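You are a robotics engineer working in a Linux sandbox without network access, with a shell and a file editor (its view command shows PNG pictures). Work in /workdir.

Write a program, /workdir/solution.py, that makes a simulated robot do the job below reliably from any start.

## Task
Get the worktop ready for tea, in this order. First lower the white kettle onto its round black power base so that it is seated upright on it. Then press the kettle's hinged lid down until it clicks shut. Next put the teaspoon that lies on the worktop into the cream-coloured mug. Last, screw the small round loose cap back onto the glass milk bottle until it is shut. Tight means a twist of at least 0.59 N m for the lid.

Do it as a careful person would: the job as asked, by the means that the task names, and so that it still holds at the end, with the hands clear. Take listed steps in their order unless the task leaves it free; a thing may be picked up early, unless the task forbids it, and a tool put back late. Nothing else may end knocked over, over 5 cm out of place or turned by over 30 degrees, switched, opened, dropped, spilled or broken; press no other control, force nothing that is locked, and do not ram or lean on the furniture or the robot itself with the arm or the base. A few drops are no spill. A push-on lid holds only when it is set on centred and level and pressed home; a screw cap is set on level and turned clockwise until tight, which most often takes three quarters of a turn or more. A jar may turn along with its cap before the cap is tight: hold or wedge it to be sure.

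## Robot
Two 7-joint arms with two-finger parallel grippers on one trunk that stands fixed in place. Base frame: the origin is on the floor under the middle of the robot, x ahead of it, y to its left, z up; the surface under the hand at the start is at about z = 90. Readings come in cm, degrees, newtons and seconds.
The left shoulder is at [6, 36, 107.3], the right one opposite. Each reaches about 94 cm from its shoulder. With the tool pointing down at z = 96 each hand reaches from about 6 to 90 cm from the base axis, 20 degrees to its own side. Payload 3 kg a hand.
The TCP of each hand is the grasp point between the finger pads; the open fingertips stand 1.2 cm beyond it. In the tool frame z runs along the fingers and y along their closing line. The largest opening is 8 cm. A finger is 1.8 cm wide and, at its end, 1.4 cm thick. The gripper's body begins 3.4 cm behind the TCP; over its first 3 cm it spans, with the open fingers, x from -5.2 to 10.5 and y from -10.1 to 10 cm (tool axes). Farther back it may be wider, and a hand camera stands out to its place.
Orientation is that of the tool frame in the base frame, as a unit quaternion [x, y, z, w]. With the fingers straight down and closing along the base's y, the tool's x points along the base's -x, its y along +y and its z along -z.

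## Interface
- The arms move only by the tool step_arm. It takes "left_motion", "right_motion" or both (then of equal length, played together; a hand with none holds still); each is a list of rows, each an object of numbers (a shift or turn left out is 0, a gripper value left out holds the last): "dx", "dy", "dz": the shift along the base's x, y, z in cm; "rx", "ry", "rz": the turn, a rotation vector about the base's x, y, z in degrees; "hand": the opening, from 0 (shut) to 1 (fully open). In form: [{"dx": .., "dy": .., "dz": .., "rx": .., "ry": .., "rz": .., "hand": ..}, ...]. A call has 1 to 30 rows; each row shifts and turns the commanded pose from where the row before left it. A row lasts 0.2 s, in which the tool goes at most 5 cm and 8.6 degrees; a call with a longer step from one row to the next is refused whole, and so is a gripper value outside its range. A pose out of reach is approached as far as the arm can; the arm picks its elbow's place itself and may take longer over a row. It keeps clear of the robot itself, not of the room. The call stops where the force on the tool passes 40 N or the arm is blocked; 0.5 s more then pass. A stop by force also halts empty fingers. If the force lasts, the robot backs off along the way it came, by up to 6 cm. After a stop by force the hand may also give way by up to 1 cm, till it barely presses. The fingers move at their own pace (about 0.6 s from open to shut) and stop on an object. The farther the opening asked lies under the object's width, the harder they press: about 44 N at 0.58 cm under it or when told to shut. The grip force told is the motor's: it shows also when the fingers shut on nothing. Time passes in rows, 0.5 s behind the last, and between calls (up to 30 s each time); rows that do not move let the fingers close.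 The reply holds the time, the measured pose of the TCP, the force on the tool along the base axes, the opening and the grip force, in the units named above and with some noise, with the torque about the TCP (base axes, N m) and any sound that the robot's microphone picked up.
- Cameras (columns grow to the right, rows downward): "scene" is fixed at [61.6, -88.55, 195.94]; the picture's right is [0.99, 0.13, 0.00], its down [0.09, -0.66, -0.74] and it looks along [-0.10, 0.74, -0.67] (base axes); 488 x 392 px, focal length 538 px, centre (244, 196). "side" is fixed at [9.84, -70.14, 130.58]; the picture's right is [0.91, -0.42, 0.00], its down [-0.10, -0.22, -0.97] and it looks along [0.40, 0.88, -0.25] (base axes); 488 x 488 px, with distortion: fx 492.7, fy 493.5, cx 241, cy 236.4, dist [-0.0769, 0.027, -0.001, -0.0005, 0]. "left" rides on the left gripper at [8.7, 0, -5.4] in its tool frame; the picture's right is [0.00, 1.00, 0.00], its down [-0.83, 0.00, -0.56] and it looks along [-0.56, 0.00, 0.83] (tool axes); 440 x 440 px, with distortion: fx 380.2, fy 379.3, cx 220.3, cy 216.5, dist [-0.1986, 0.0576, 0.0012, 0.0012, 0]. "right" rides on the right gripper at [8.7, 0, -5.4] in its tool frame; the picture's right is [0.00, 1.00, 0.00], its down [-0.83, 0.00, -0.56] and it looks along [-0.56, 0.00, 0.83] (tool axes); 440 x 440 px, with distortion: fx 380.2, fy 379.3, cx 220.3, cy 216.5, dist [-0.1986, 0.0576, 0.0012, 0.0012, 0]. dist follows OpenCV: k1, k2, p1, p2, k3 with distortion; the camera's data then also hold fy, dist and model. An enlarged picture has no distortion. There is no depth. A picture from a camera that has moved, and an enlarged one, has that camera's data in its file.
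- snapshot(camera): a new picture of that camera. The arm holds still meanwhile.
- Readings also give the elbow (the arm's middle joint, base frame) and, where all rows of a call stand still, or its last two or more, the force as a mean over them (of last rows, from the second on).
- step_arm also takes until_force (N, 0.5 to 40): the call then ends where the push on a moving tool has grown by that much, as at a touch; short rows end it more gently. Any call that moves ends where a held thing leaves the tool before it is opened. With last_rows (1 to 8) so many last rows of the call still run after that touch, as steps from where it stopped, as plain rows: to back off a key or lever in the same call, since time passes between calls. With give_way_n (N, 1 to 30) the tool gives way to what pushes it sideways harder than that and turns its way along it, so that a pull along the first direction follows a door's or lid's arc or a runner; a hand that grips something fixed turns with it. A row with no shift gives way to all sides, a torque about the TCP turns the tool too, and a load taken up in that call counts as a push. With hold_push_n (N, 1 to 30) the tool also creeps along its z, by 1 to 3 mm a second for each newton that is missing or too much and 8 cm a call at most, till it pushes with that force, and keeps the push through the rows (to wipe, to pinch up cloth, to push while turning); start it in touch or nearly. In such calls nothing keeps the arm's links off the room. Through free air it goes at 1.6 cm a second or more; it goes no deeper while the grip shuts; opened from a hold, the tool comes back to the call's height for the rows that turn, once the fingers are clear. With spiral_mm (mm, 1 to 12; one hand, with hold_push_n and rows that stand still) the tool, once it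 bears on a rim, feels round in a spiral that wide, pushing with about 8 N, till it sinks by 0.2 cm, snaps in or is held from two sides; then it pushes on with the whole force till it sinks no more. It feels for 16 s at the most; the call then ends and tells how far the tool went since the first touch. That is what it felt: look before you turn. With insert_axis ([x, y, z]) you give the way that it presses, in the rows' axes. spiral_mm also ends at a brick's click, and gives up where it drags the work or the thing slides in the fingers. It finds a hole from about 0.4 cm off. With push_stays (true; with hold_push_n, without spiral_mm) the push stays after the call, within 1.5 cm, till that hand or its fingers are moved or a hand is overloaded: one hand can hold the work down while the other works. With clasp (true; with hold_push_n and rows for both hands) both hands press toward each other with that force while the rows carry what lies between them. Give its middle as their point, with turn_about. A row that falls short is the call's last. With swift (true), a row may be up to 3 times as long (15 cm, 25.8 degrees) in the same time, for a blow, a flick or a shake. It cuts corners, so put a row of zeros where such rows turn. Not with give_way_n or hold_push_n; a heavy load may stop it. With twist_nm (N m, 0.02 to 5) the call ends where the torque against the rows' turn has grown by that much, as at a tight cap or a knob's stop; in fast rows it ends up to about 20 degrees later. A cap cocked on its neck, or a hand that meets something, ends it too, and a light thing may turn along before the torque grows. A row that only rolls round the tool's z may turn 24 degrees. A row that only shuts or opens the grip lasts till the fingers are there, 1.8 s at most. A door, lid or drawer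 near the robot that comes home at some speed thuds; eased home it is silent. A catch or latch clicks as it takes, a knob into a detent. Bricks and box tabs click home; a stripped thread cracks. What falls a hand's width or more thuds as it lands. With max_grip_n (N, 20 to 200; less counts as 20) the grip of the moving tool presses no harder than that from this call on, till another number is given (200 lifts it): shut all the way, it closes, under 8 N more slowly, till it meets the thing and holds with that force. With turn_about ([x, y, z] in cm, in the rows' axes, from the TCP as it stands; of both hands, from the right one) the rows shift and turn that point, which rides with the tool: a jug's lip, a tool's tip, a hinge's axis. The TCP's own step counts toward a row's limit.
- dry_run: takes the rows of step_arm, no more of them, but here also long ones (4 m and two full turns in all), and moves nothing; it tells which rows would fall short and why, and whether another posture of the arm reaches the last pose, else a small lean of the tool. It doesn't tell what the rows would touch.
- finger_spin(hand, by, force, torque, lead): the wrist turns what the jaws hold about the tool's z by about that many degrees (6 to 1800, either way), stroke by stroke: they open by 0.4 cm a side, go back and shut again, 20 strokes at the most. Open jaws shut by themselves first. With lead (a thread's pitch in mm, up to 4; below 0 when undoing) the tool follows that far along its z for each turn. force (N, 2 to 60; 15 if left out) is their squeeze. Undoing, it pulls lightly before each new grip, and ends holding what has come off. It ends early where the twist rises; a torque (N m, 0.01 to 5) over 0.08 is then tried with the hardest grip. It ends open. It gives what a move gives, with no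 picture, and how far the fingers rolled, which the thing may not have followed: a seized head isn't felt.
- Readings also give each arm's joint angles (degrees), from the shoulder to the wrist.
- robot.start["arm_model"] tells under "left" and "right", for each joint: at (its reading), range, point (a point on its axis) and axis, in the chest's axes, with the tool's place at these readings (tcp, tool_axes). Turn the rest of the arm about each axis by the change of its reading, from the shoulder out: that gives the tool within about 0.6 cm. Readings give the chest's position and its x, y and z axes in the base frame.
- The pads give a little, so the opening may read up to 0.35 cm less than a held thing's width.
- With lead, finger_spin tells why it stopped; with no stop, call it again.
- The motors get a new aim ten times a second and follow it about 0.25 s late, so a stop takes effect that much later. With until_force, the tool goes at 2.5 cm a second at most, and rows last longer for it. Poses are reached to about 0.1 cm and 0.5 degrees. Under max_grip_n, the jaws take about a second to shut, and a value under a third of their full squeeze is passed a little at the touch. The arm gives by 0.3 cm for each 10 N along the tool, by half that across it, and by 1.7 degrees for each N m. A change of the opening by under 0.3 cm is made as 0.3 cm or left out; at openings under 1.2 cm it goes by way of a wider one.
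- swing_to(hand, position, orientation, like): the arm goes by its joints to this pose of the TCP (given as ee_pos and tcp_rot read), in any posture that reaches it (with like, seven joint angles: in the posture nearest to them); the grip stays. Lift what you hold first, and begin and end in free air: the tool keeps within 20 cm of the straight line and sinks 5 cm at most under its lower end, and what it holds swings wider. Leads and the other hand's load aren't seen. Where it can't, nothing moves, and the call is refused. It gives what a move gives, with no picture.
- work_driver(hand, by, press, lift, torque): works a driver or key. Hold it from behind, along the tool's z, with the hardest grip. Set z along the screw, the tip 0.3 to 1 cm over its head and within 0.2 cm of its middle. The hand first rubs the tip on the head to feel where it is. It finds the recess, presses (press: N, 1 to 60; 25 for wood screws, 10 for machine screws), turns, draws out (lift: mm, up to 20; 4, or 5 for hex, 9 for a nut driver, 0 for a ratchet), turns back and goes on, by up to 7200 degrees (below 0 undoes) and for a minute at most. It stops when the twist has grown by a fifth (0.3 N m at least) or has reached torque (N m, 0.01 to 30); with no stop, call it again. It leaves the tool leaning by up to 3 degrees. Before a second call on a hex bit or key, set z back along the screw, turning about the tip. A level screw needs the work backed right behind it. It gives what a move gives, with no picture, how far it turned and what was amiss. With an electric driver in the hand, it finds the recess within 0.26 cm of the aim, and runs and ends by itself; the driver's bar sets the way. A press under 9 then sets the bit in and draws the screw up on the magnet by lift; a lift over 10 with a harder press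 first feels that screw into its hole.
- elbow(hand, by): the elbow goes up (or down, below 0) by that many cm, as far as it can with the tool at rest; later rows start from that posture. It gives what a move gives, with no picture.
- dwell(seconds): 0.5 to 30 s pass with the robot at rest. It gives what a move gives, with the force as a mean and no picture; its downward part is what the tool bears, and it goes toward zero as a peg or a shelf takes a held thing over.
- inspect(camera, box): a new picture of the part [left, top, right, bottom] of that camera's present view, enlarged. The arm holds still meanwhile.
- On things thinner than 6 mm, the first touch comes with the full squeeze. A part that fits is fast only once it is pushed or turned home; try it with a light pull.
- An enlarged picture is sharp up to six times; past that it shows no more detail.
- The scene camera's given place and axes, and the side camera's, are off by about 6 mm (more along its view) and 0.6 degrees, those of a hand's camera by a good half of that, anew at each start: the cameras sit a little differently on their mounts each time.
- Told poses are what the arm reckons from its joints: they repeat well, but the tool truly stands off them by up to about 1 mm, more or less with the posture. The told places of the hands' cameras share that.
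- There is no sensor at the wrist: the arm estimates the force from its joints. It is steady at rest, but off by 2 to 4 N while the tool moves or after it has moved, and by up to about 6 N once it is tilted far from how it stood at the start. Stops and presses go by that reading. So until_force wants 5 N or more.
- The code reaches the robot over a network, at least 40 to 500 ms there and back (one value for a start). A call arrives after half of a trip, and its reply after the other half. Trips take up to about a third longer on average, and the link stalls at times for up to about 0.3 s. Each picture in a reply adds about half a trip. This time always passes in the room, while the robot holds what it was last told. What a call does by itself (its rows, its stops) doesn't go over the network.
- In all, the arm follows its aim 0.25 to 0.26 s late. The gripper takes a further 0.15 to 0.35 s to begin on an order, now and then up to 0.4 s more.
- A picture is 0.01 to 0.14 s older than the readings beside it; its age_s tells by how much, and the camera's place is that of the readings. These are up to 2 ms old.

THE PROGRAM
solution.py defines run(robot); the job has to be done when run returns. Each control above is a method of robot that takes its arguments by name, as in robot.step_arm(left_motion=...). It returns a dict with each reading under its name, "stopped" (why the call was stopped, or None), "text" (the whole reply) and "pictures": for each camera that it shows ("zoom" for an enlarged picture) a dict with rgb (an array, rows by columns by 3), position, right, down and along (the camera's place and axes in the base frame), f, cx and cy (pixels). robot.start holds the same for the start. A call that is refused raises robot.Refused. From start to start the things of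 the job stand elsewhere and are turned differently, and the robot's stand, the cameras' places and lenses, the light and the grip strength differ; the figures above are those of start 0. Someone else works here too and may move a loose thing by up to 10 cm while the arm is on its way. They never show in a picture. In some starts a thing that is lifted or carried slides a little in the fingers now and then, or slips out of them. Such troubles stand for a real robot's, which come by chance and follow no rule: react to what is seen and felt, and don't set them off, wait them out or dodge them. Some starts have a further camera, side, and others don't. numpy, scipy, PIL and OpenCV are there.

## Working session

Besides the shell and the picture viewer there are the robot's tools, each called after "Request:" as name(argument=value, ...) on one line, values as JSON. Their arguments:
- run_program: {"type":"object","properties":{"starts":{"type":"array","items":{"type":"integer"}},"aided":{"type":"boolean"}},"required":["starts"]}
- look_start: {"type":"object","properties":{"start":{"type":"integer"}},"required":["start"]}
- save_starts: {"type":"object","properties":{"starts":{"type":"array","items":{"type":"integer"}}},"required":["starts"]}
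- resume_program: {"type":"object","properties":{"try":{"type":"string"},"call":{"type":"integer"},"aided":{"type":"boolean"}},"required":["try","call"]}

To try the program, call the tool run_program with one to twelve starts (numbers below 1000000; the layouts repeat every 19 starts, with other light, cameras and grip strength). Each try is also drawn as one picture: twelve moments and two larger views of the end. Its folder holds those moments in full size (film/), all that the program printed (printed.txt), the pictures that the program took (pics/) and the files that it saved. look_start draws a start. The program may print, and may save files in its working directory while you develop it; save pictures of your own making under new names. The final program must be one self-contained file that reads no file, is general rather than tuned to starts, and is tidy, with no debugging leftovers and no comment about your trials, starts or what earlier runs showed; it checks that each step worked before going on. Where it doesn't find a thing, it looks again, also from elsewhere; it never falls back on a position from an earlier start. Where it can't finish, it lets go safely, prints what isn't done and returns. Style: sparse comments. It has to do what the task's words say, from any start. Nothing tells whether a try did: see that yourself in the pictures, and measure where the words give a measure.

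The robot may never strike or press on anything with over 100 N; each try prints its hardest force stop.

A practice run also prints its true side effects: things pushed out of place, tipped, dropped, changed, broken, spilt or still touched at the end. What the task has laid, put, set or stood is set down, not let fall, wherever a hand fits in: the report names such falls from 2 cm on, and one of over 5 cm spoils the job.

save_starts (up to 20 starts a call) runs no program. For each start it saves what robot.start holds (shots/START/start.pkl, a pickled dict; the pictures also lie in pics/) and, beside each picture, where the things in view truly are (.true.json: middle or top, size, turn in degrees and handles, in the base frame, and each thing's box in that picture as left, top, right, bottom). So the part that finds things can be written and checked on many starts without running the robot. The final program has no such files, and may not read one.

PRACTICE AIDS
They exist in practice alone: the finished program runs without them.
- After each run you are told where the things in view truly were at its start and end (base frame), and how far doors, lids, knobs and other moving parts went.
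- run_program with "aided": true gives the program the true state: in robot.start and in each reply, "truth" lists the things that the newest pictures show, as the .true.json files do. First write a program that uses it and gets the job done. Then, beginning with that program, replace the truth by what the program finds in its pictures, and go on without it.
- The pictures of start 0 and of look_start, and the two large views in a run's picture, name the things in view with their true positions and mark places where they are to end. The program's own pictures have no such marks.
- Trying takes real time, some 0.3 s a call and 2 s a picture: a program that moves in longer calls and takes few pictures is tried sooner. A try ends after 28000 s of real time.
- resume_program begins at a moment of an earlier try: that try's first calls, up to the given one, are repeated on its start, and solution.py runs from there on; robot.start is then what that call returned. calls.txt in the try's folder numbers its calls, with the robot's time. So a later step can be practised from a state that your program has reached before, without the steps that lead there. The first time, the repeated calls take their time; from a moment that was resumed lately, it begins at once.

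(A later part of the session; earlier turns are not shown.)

View /workdir/viz/m0.png

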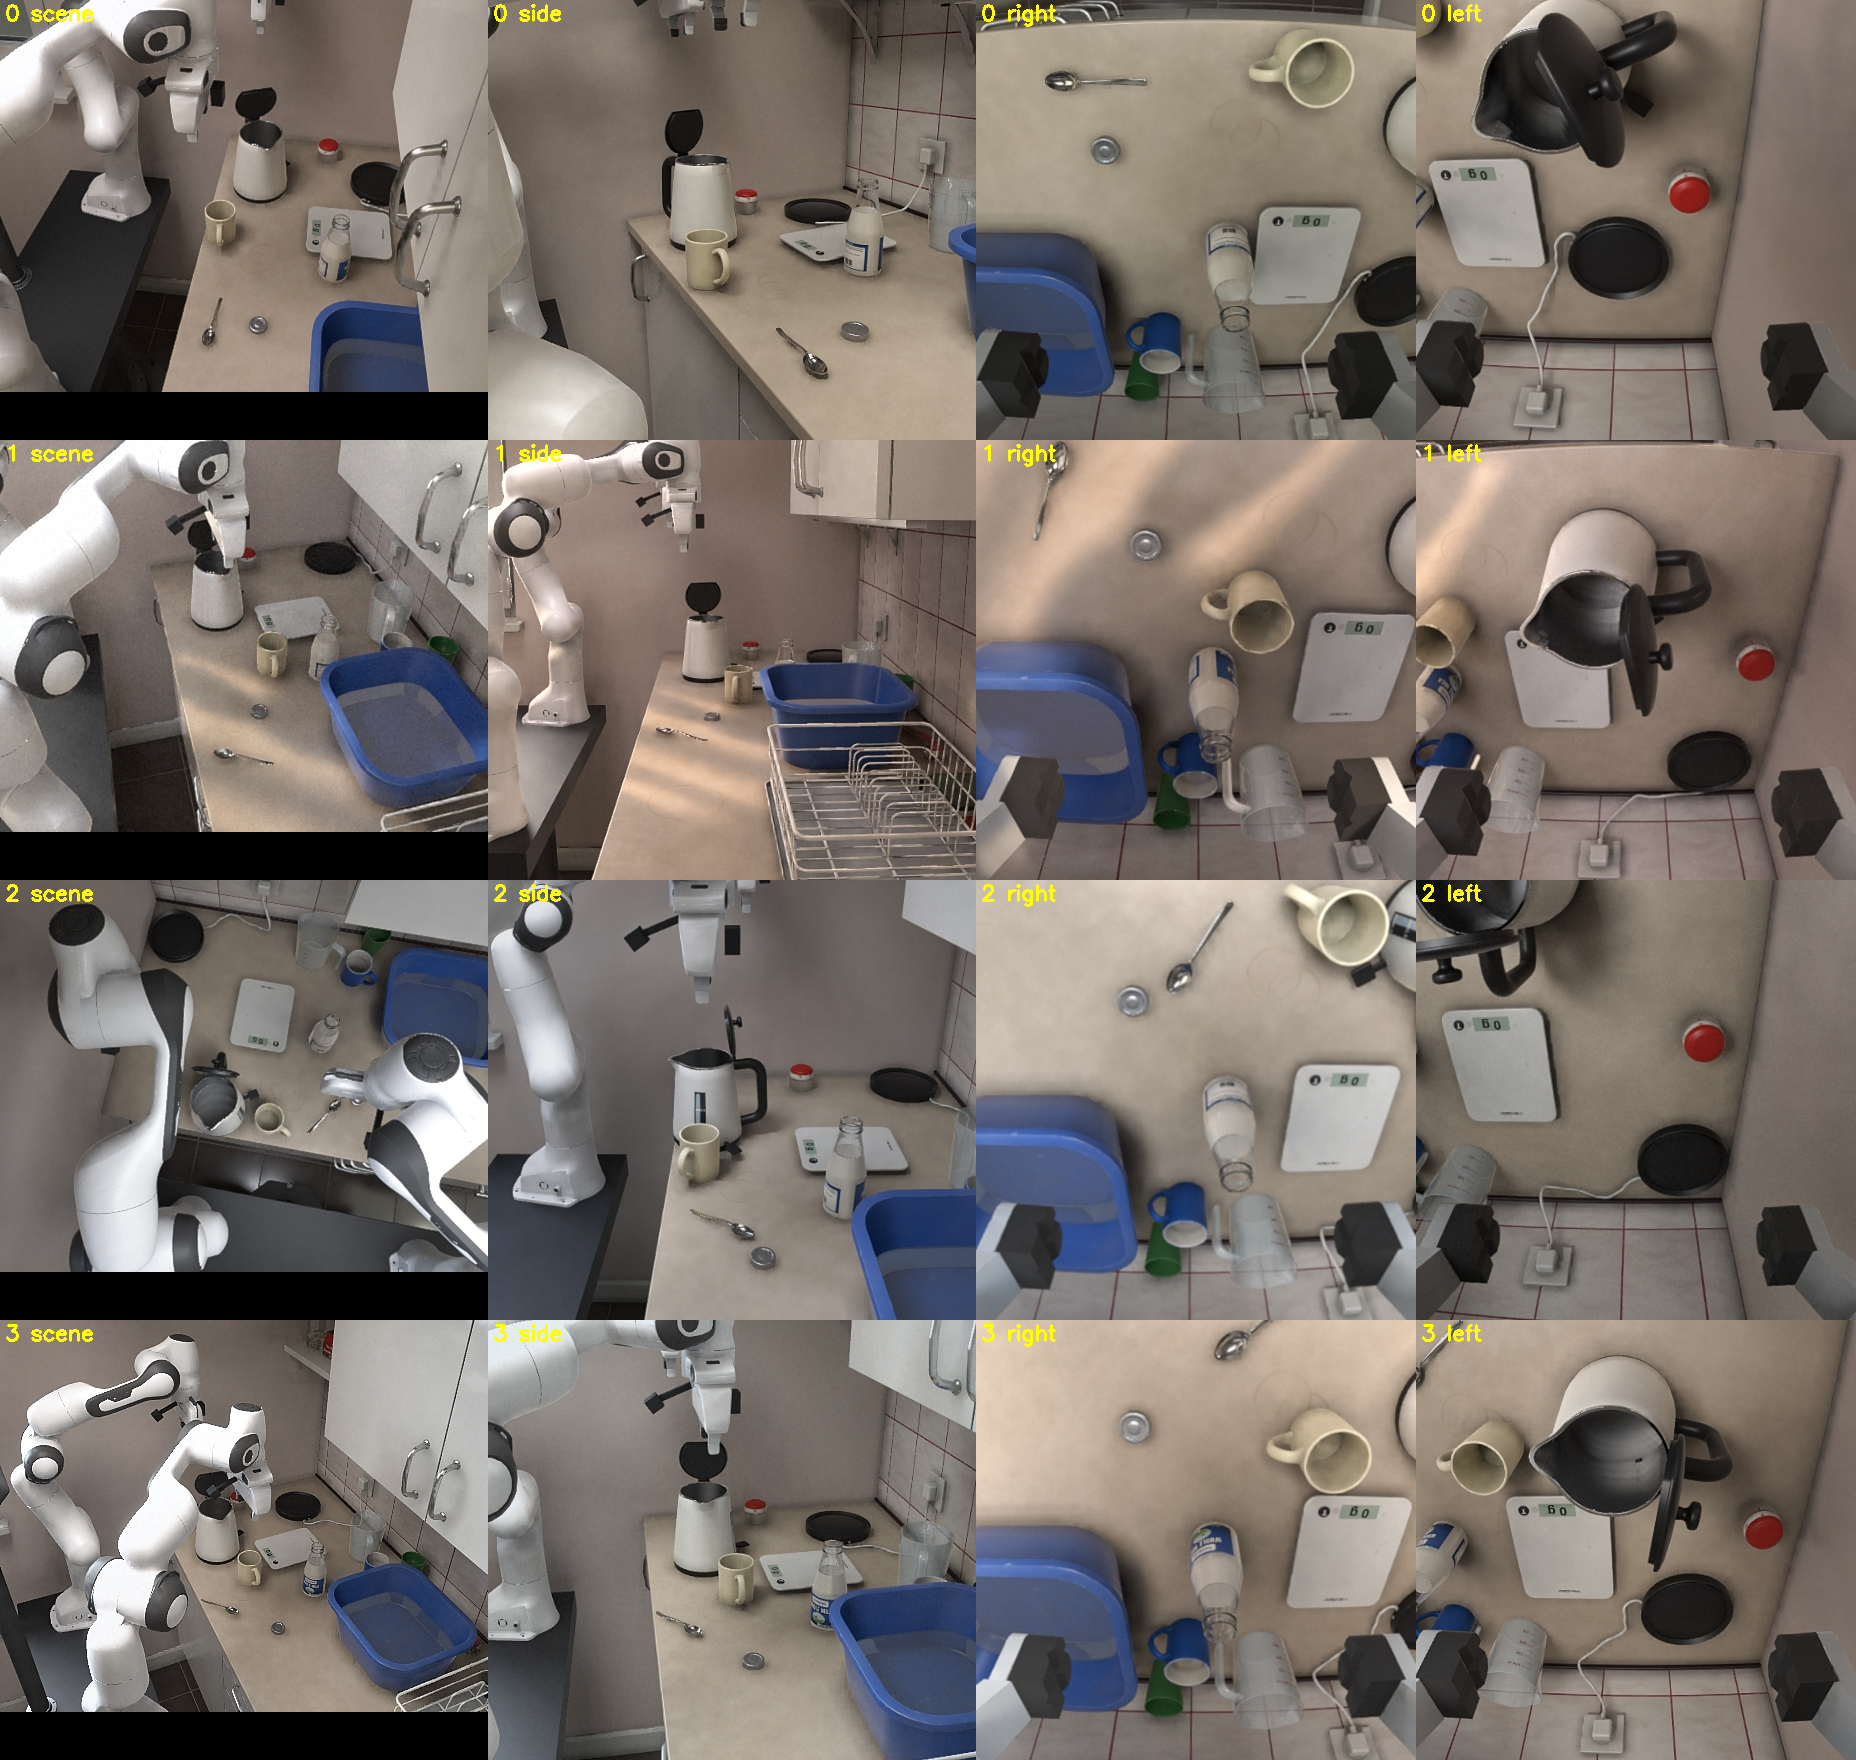

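View /workdir/viz/m4.png

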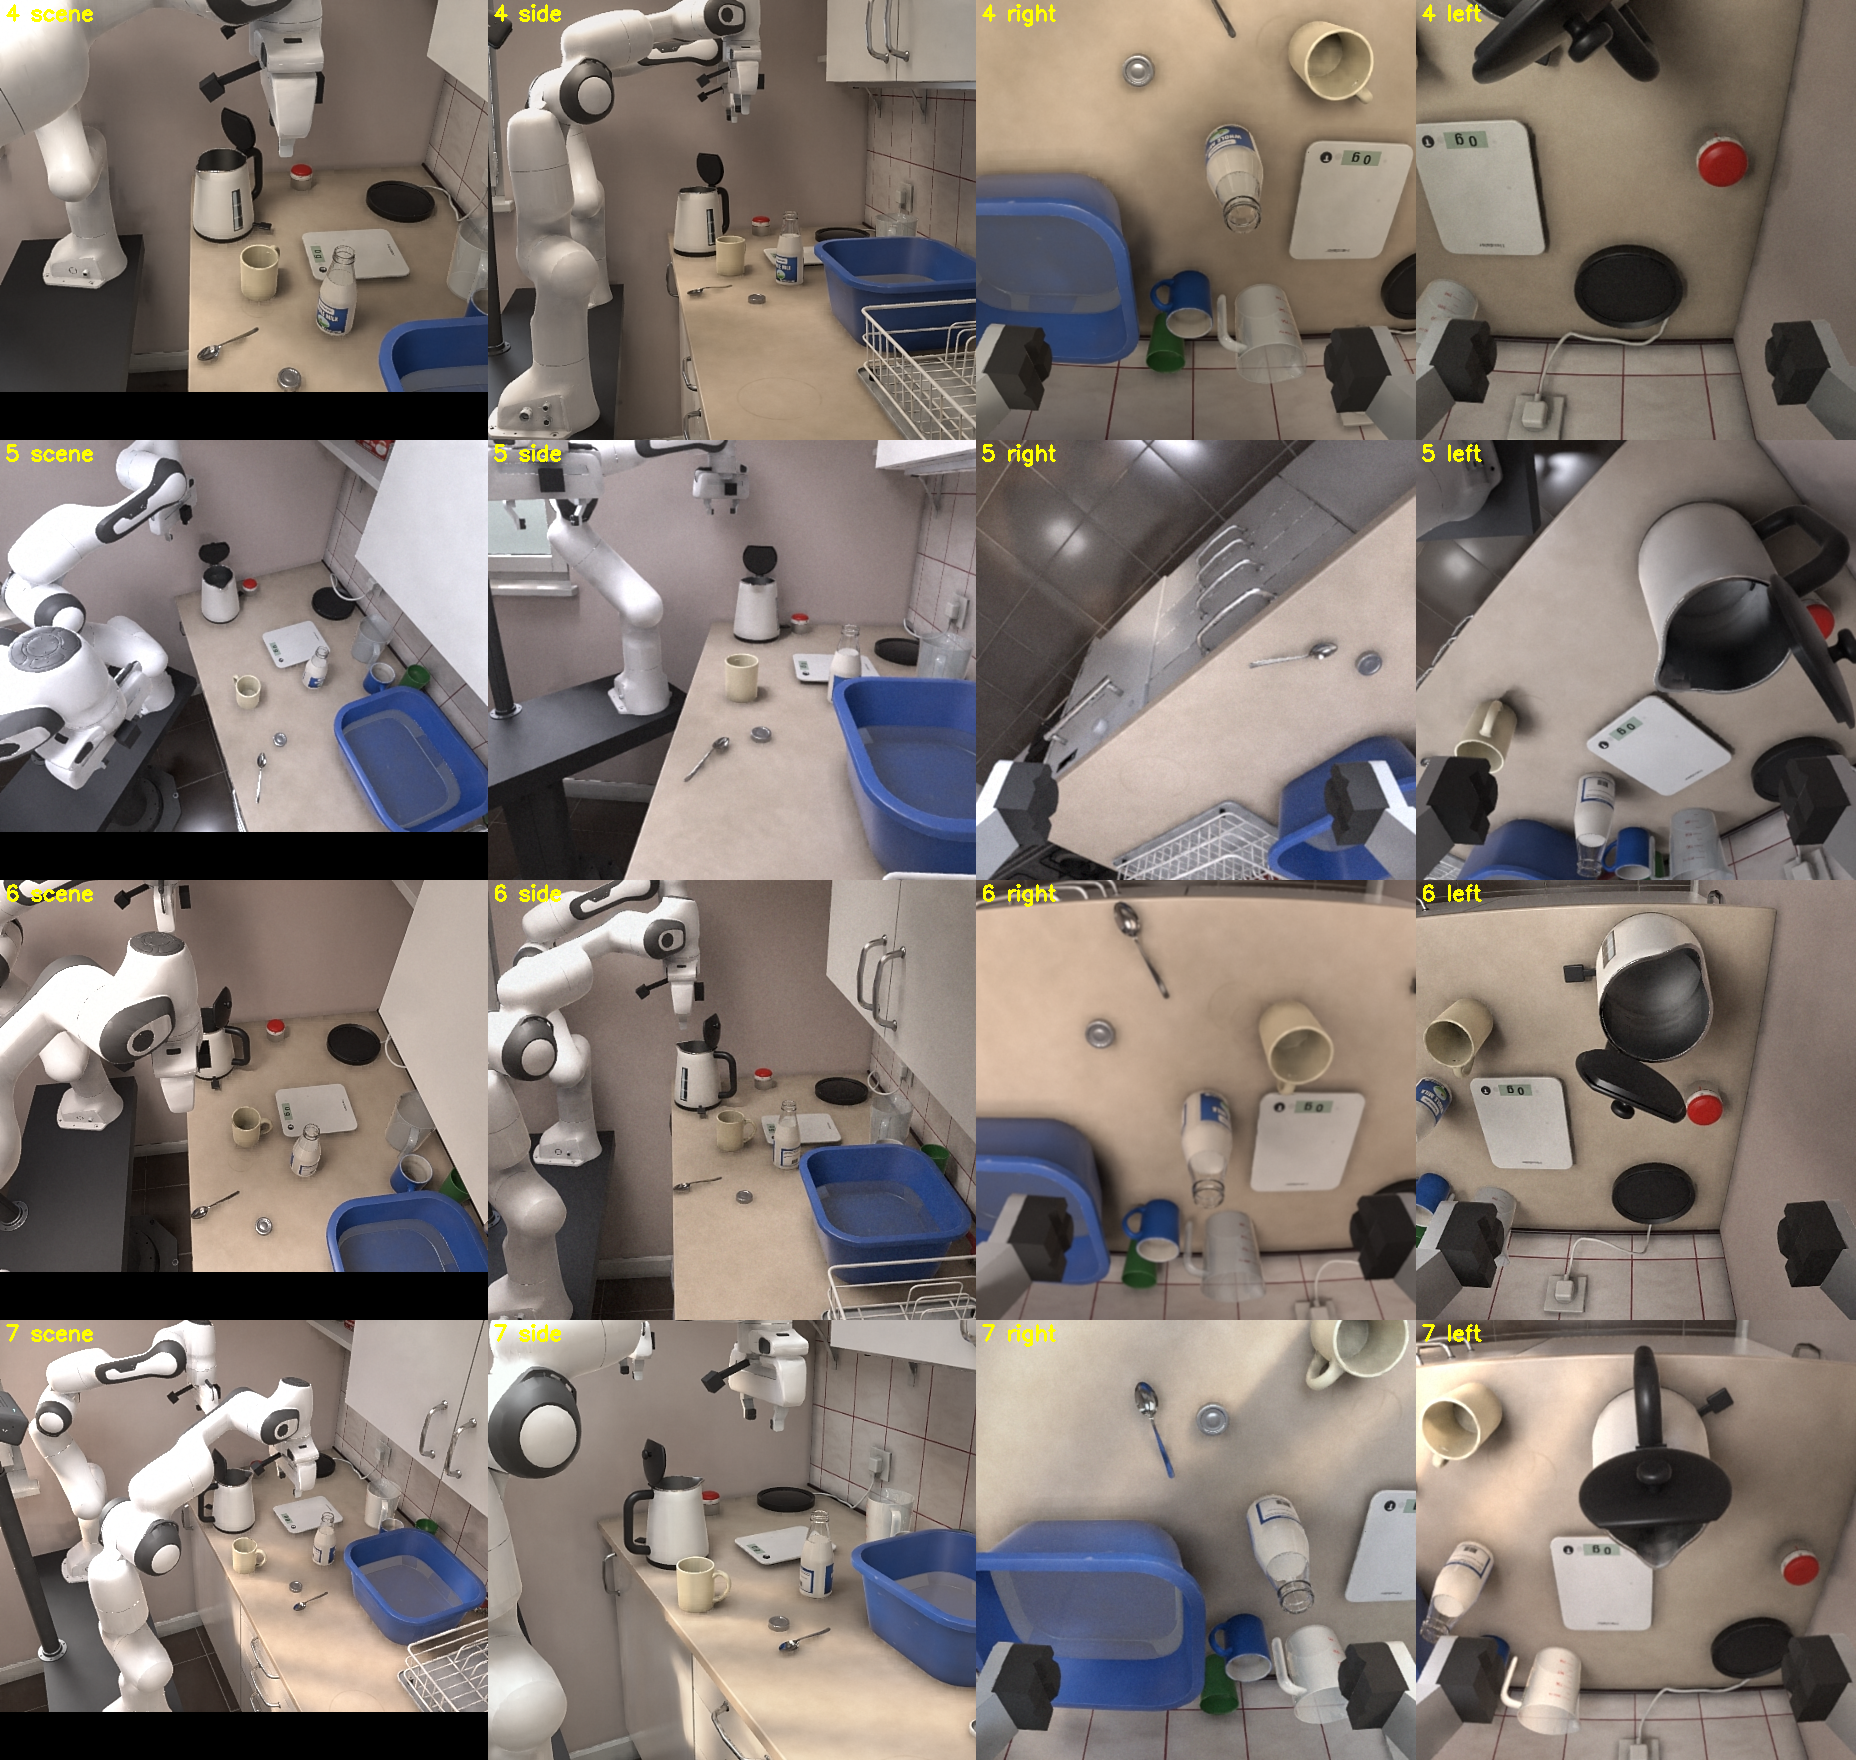

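View /workdir/viz/m8.png

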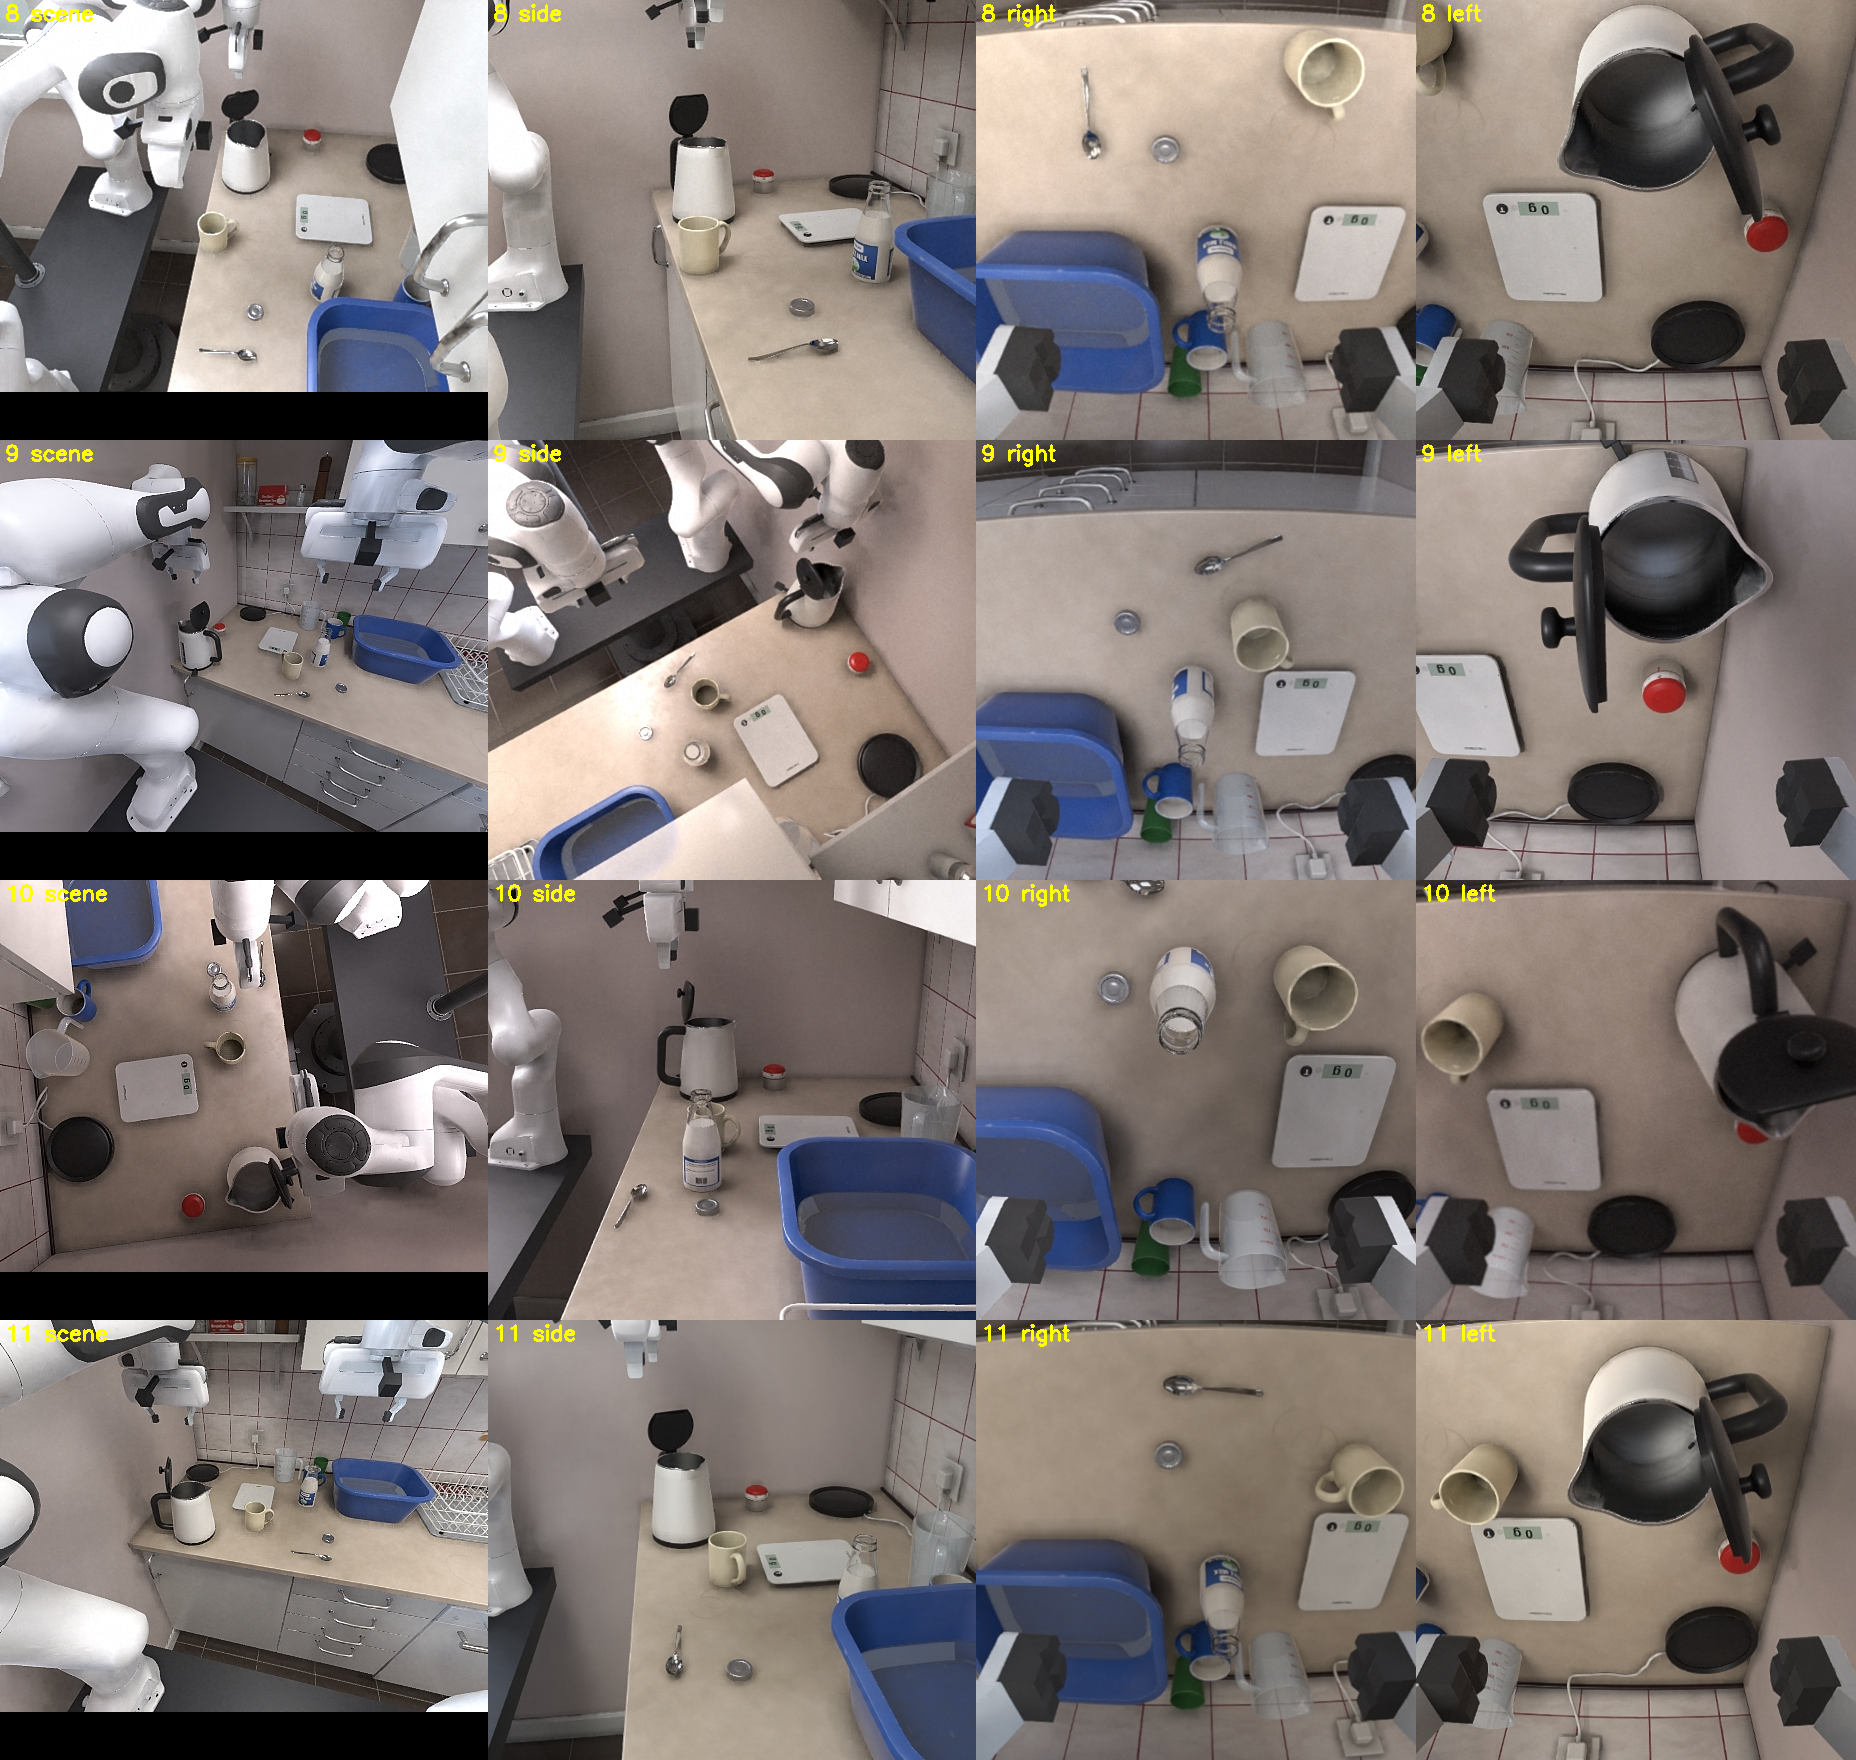

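View /workdir/viz/m12.png

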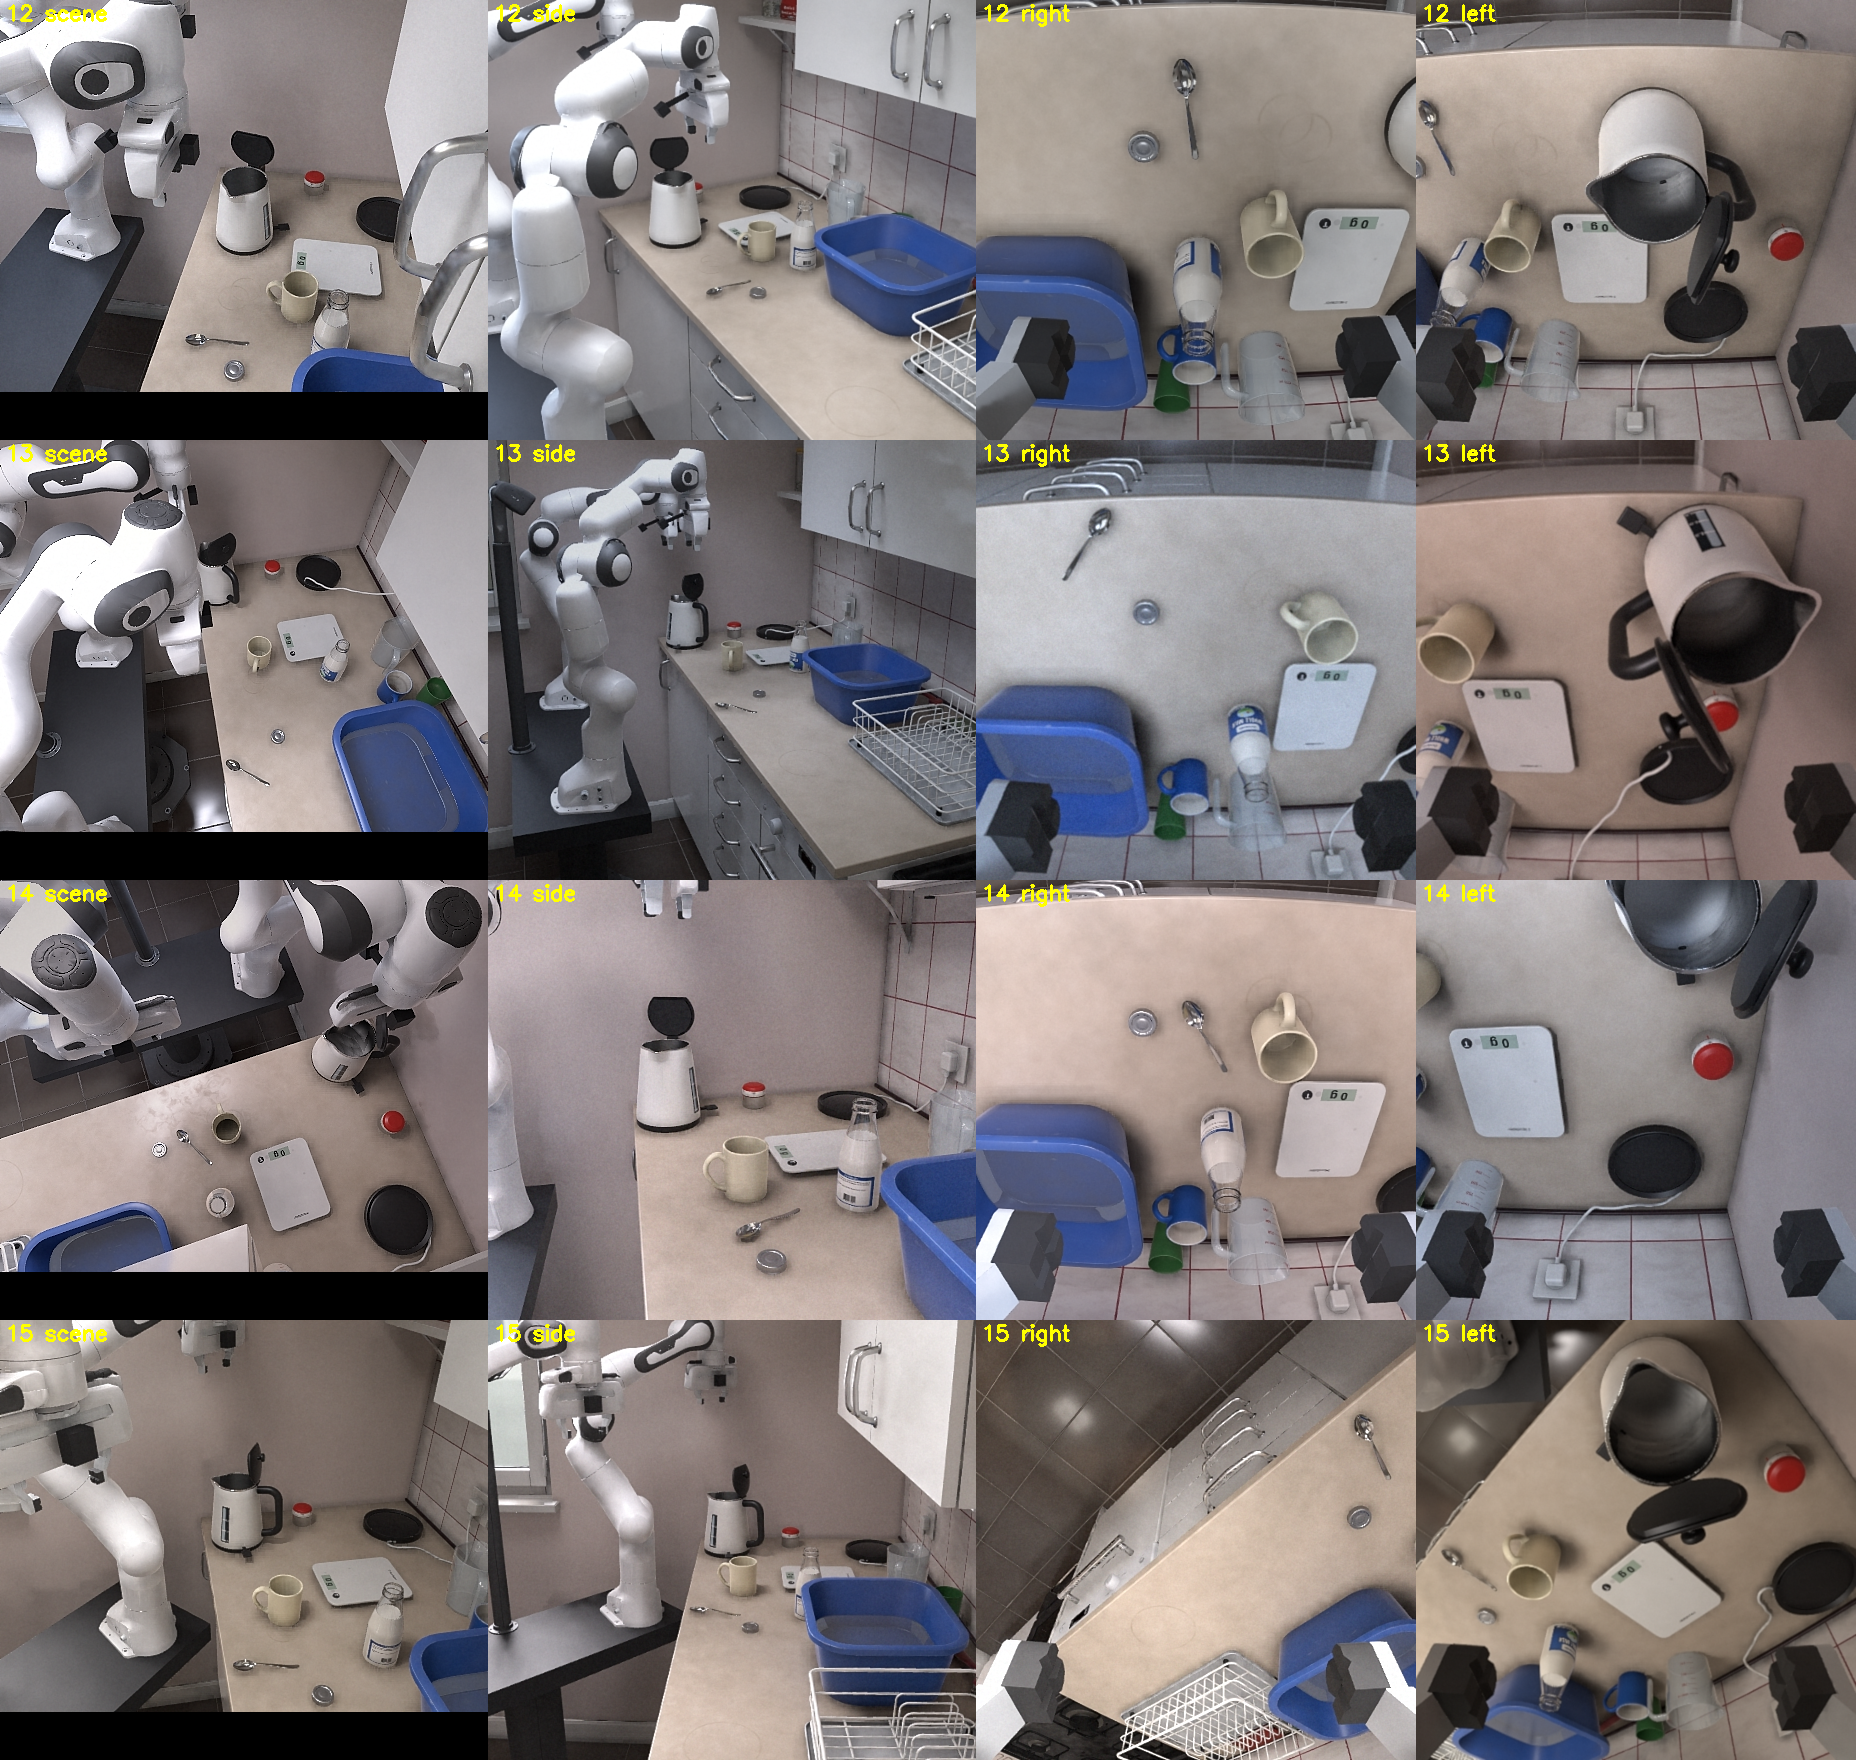

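View /workdir/viz/m16.png

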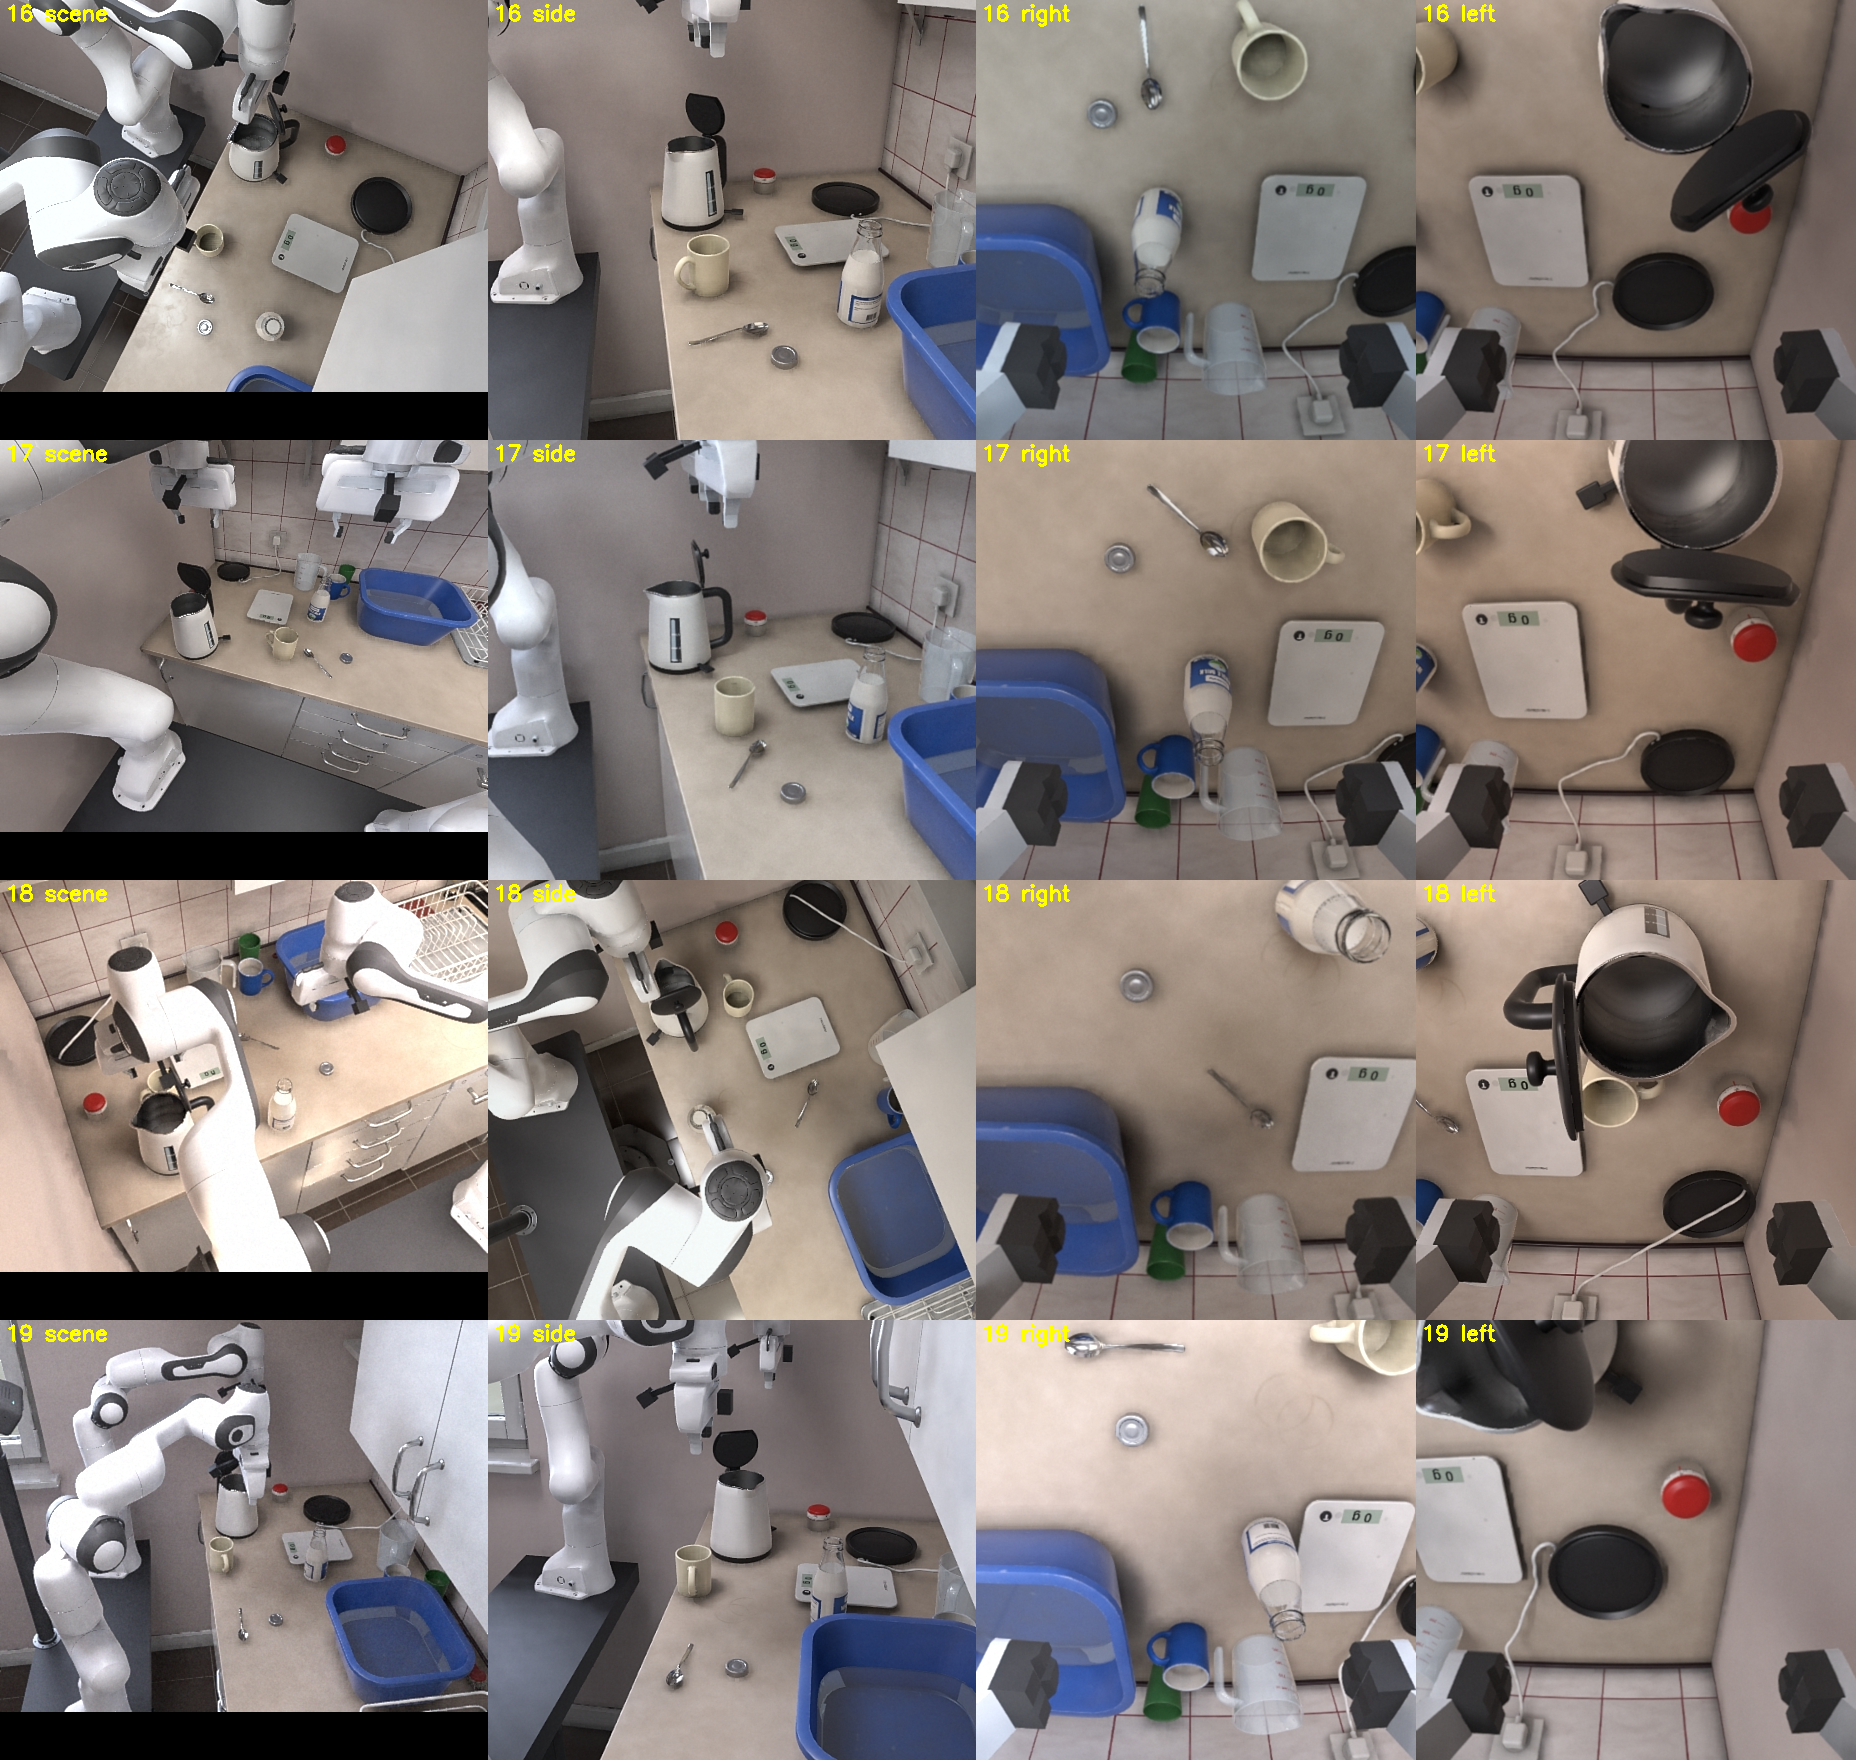

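```bash
cd /workdir; cat > tools/cam.py <<'E'
import numpy as np, cv2, pickle, json
class Cam:
    def __init__(s,p):
        s.rgb=p.get('rgb'); s.pos=np.array(p['position'],float)
        R=np.array([p['right'],p['down'],p['along']],float)
        u,_,v=np.linalg.svd(R); s.R=u@v
        s.fx=p['f']; s.fy=p.get('fy',p['f']); s.cx=p['cx']; s.cy=p['cy']
        s.d=np.array(p.get('dist',[0]*5),float)
    def project(s,P):
        q=(np.asarray(P,float)-s.pos)@s.R.T
        z=np.maximum(q[...,2],1e-3); x=q[...,0]/z; y=q[...,1]/z
        r2=np.minimum(x*x+y*y,4); k1,k2,p1,p2,k3=s.d
        g=1+r2*(k1+r2*(k2+r2*k3))
        return np.stack([s.fx*(x*g+2*p1*x*y+p2*(r2+2*x*x))+s.cx, s.fy*(y*g+p1*(r2+2*y*y)+2*p2*x*y)+s.cy],-1)
    def ray(s,uv):
        uv=np.asarray(uv,float); xd=(uv[...,0]-s.cx)/s.fx; yd=(uv[...,1]-s.cy)/s.fy
        x,y=xd,yd; k1,k2,p1,p2,k3=s.d
        for _ in range(12):
            r2=x*x+y*y; g=1+r2*(k1+r2*(k2+r2*k3))
            x,y=(xd-2*p1*x*y-p2*(r2+2*x*x))/g,(yd-p1*(r2+2*y*y)-2*p2*x*y)/g
        d=np.stack([x,y,np.ones_like(x)],-1)@s.R
        return d/np.linalg.norm(d,axis=-1,keepdims=True)
    def hit(s,uv,z):
        d=s.ray(uv); return s.pos+d*((z-s.pos[2])/d[...,2:3])
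def load(s):
    return pickle.load(open(f'/workdir/shots/{s}/start.pkl','rb'))
def loadpic(path):
    p=json.load(open(path[:-4]+'.json')); p['rgb']=cv2.imread(path)[:,:,::-1].copy(); return Cam(p)
def tri(cams,uvs):
    A=np.zeros((3,3));b=np.zeros(3)
    for c,u in zip(cams,uvs):
        d=c.ray(u);M=np.eye(3)-np.outer(d,d);A+=M;b+=M@c.pos
    return np.linalg.solve(A,b)
E
cat > tools/room.py <<'E'
import sys; sys.path.insert(0,'tools')
from cam import *
d=load(0); L=Cam(d['pictures']['left']); R=Cam(d['pictures']['right']); S=Cam(d['pictures']['side']); C=Cam(d['pictures']['scene'])
print('corner',L.hit([296,339],90),'back',L.hit([150,338],90),'leftwall',L.hit([333,60],90),L.hit([315,200],90))
print('front',R.hit([220,20],90),R.hit([20,31],90),R.hit([420,24],90))
print('scale',L.hit([[13,162],[117,158],[131,267],[42,265]],91.8))
print('timer',L.hit([273,192],95.5))
print('cap',R.hit([129,150],91.2))
print('bowl',R.hit([[60,243],[115,270],[137,380]],104))
print('blue mug',R.hit([185,360],99.5),'jug',R.hit([257,395],104),'green',R.hit([166,390],100))
for s,c,uv in [(12,'side',[[307,125],[488,167]]),]:
    pass
E
python3 tools/room.py
python3 - <<'E'
import sys; sys.path.insert(0,'/workdir/tools')
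from cam import *
ims=[]
for s,c in [(0,'side'),(12,'side'),(4,'side'),(9,'scene')]:
    a=load(s)['pictures'][c]['rgb']; im=np.zeros((488,488,3),np.uint8); im[:a.shape[0]]=a
    ims.append(cv2.resize(im[:244,200:],None,fx=2.5,fy=2.5,interpolation=cv2.INTER_CUBIC))
cv2.imwrite('/workdir/viz/a.png',np.vstack([np.hstack(ims[:2]),np.hstack(ims[2:])])[:,:,::-1])
E
```

```text
corner [109.64237912  56.65541703  90.        ] back [109.23531938  23.81069679  90.        ] leftwall [49.97708433 55.25126712 90.        ] [72.84382373 55.45462158 90.        ]
front [37.18648071 -4.0341096  90.        ] [ 37.18994007 -30.99543621  90.        ] [36.39396265 22.572779   90.        ]
scale [[64.35377688  6.75161033 91.8       ]
 [64.18439196 24.09254211 91.8       ]
 [86.12187885 23.30205041 91.8       ]
 [86.01138797  5.83863252 91.8       ]]
timer [68.07574046 47.39928957 95.5       ]
cap [ 54.89388938 -17.36668793  91.2       ]
bowl [[ 62.22302899 -25.11516291 104.        ]
 [ 66.83725206 -18.33811515 104.        ]
 [ 94.19228138 -19.2242668  104.        ]]
blue mug [ 93.97279854 -10.68327242  99.5       ] jug [ 99.06973417   2.95670212 104.        ] green [104.29360986 -15.26894294 100.        ]
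```

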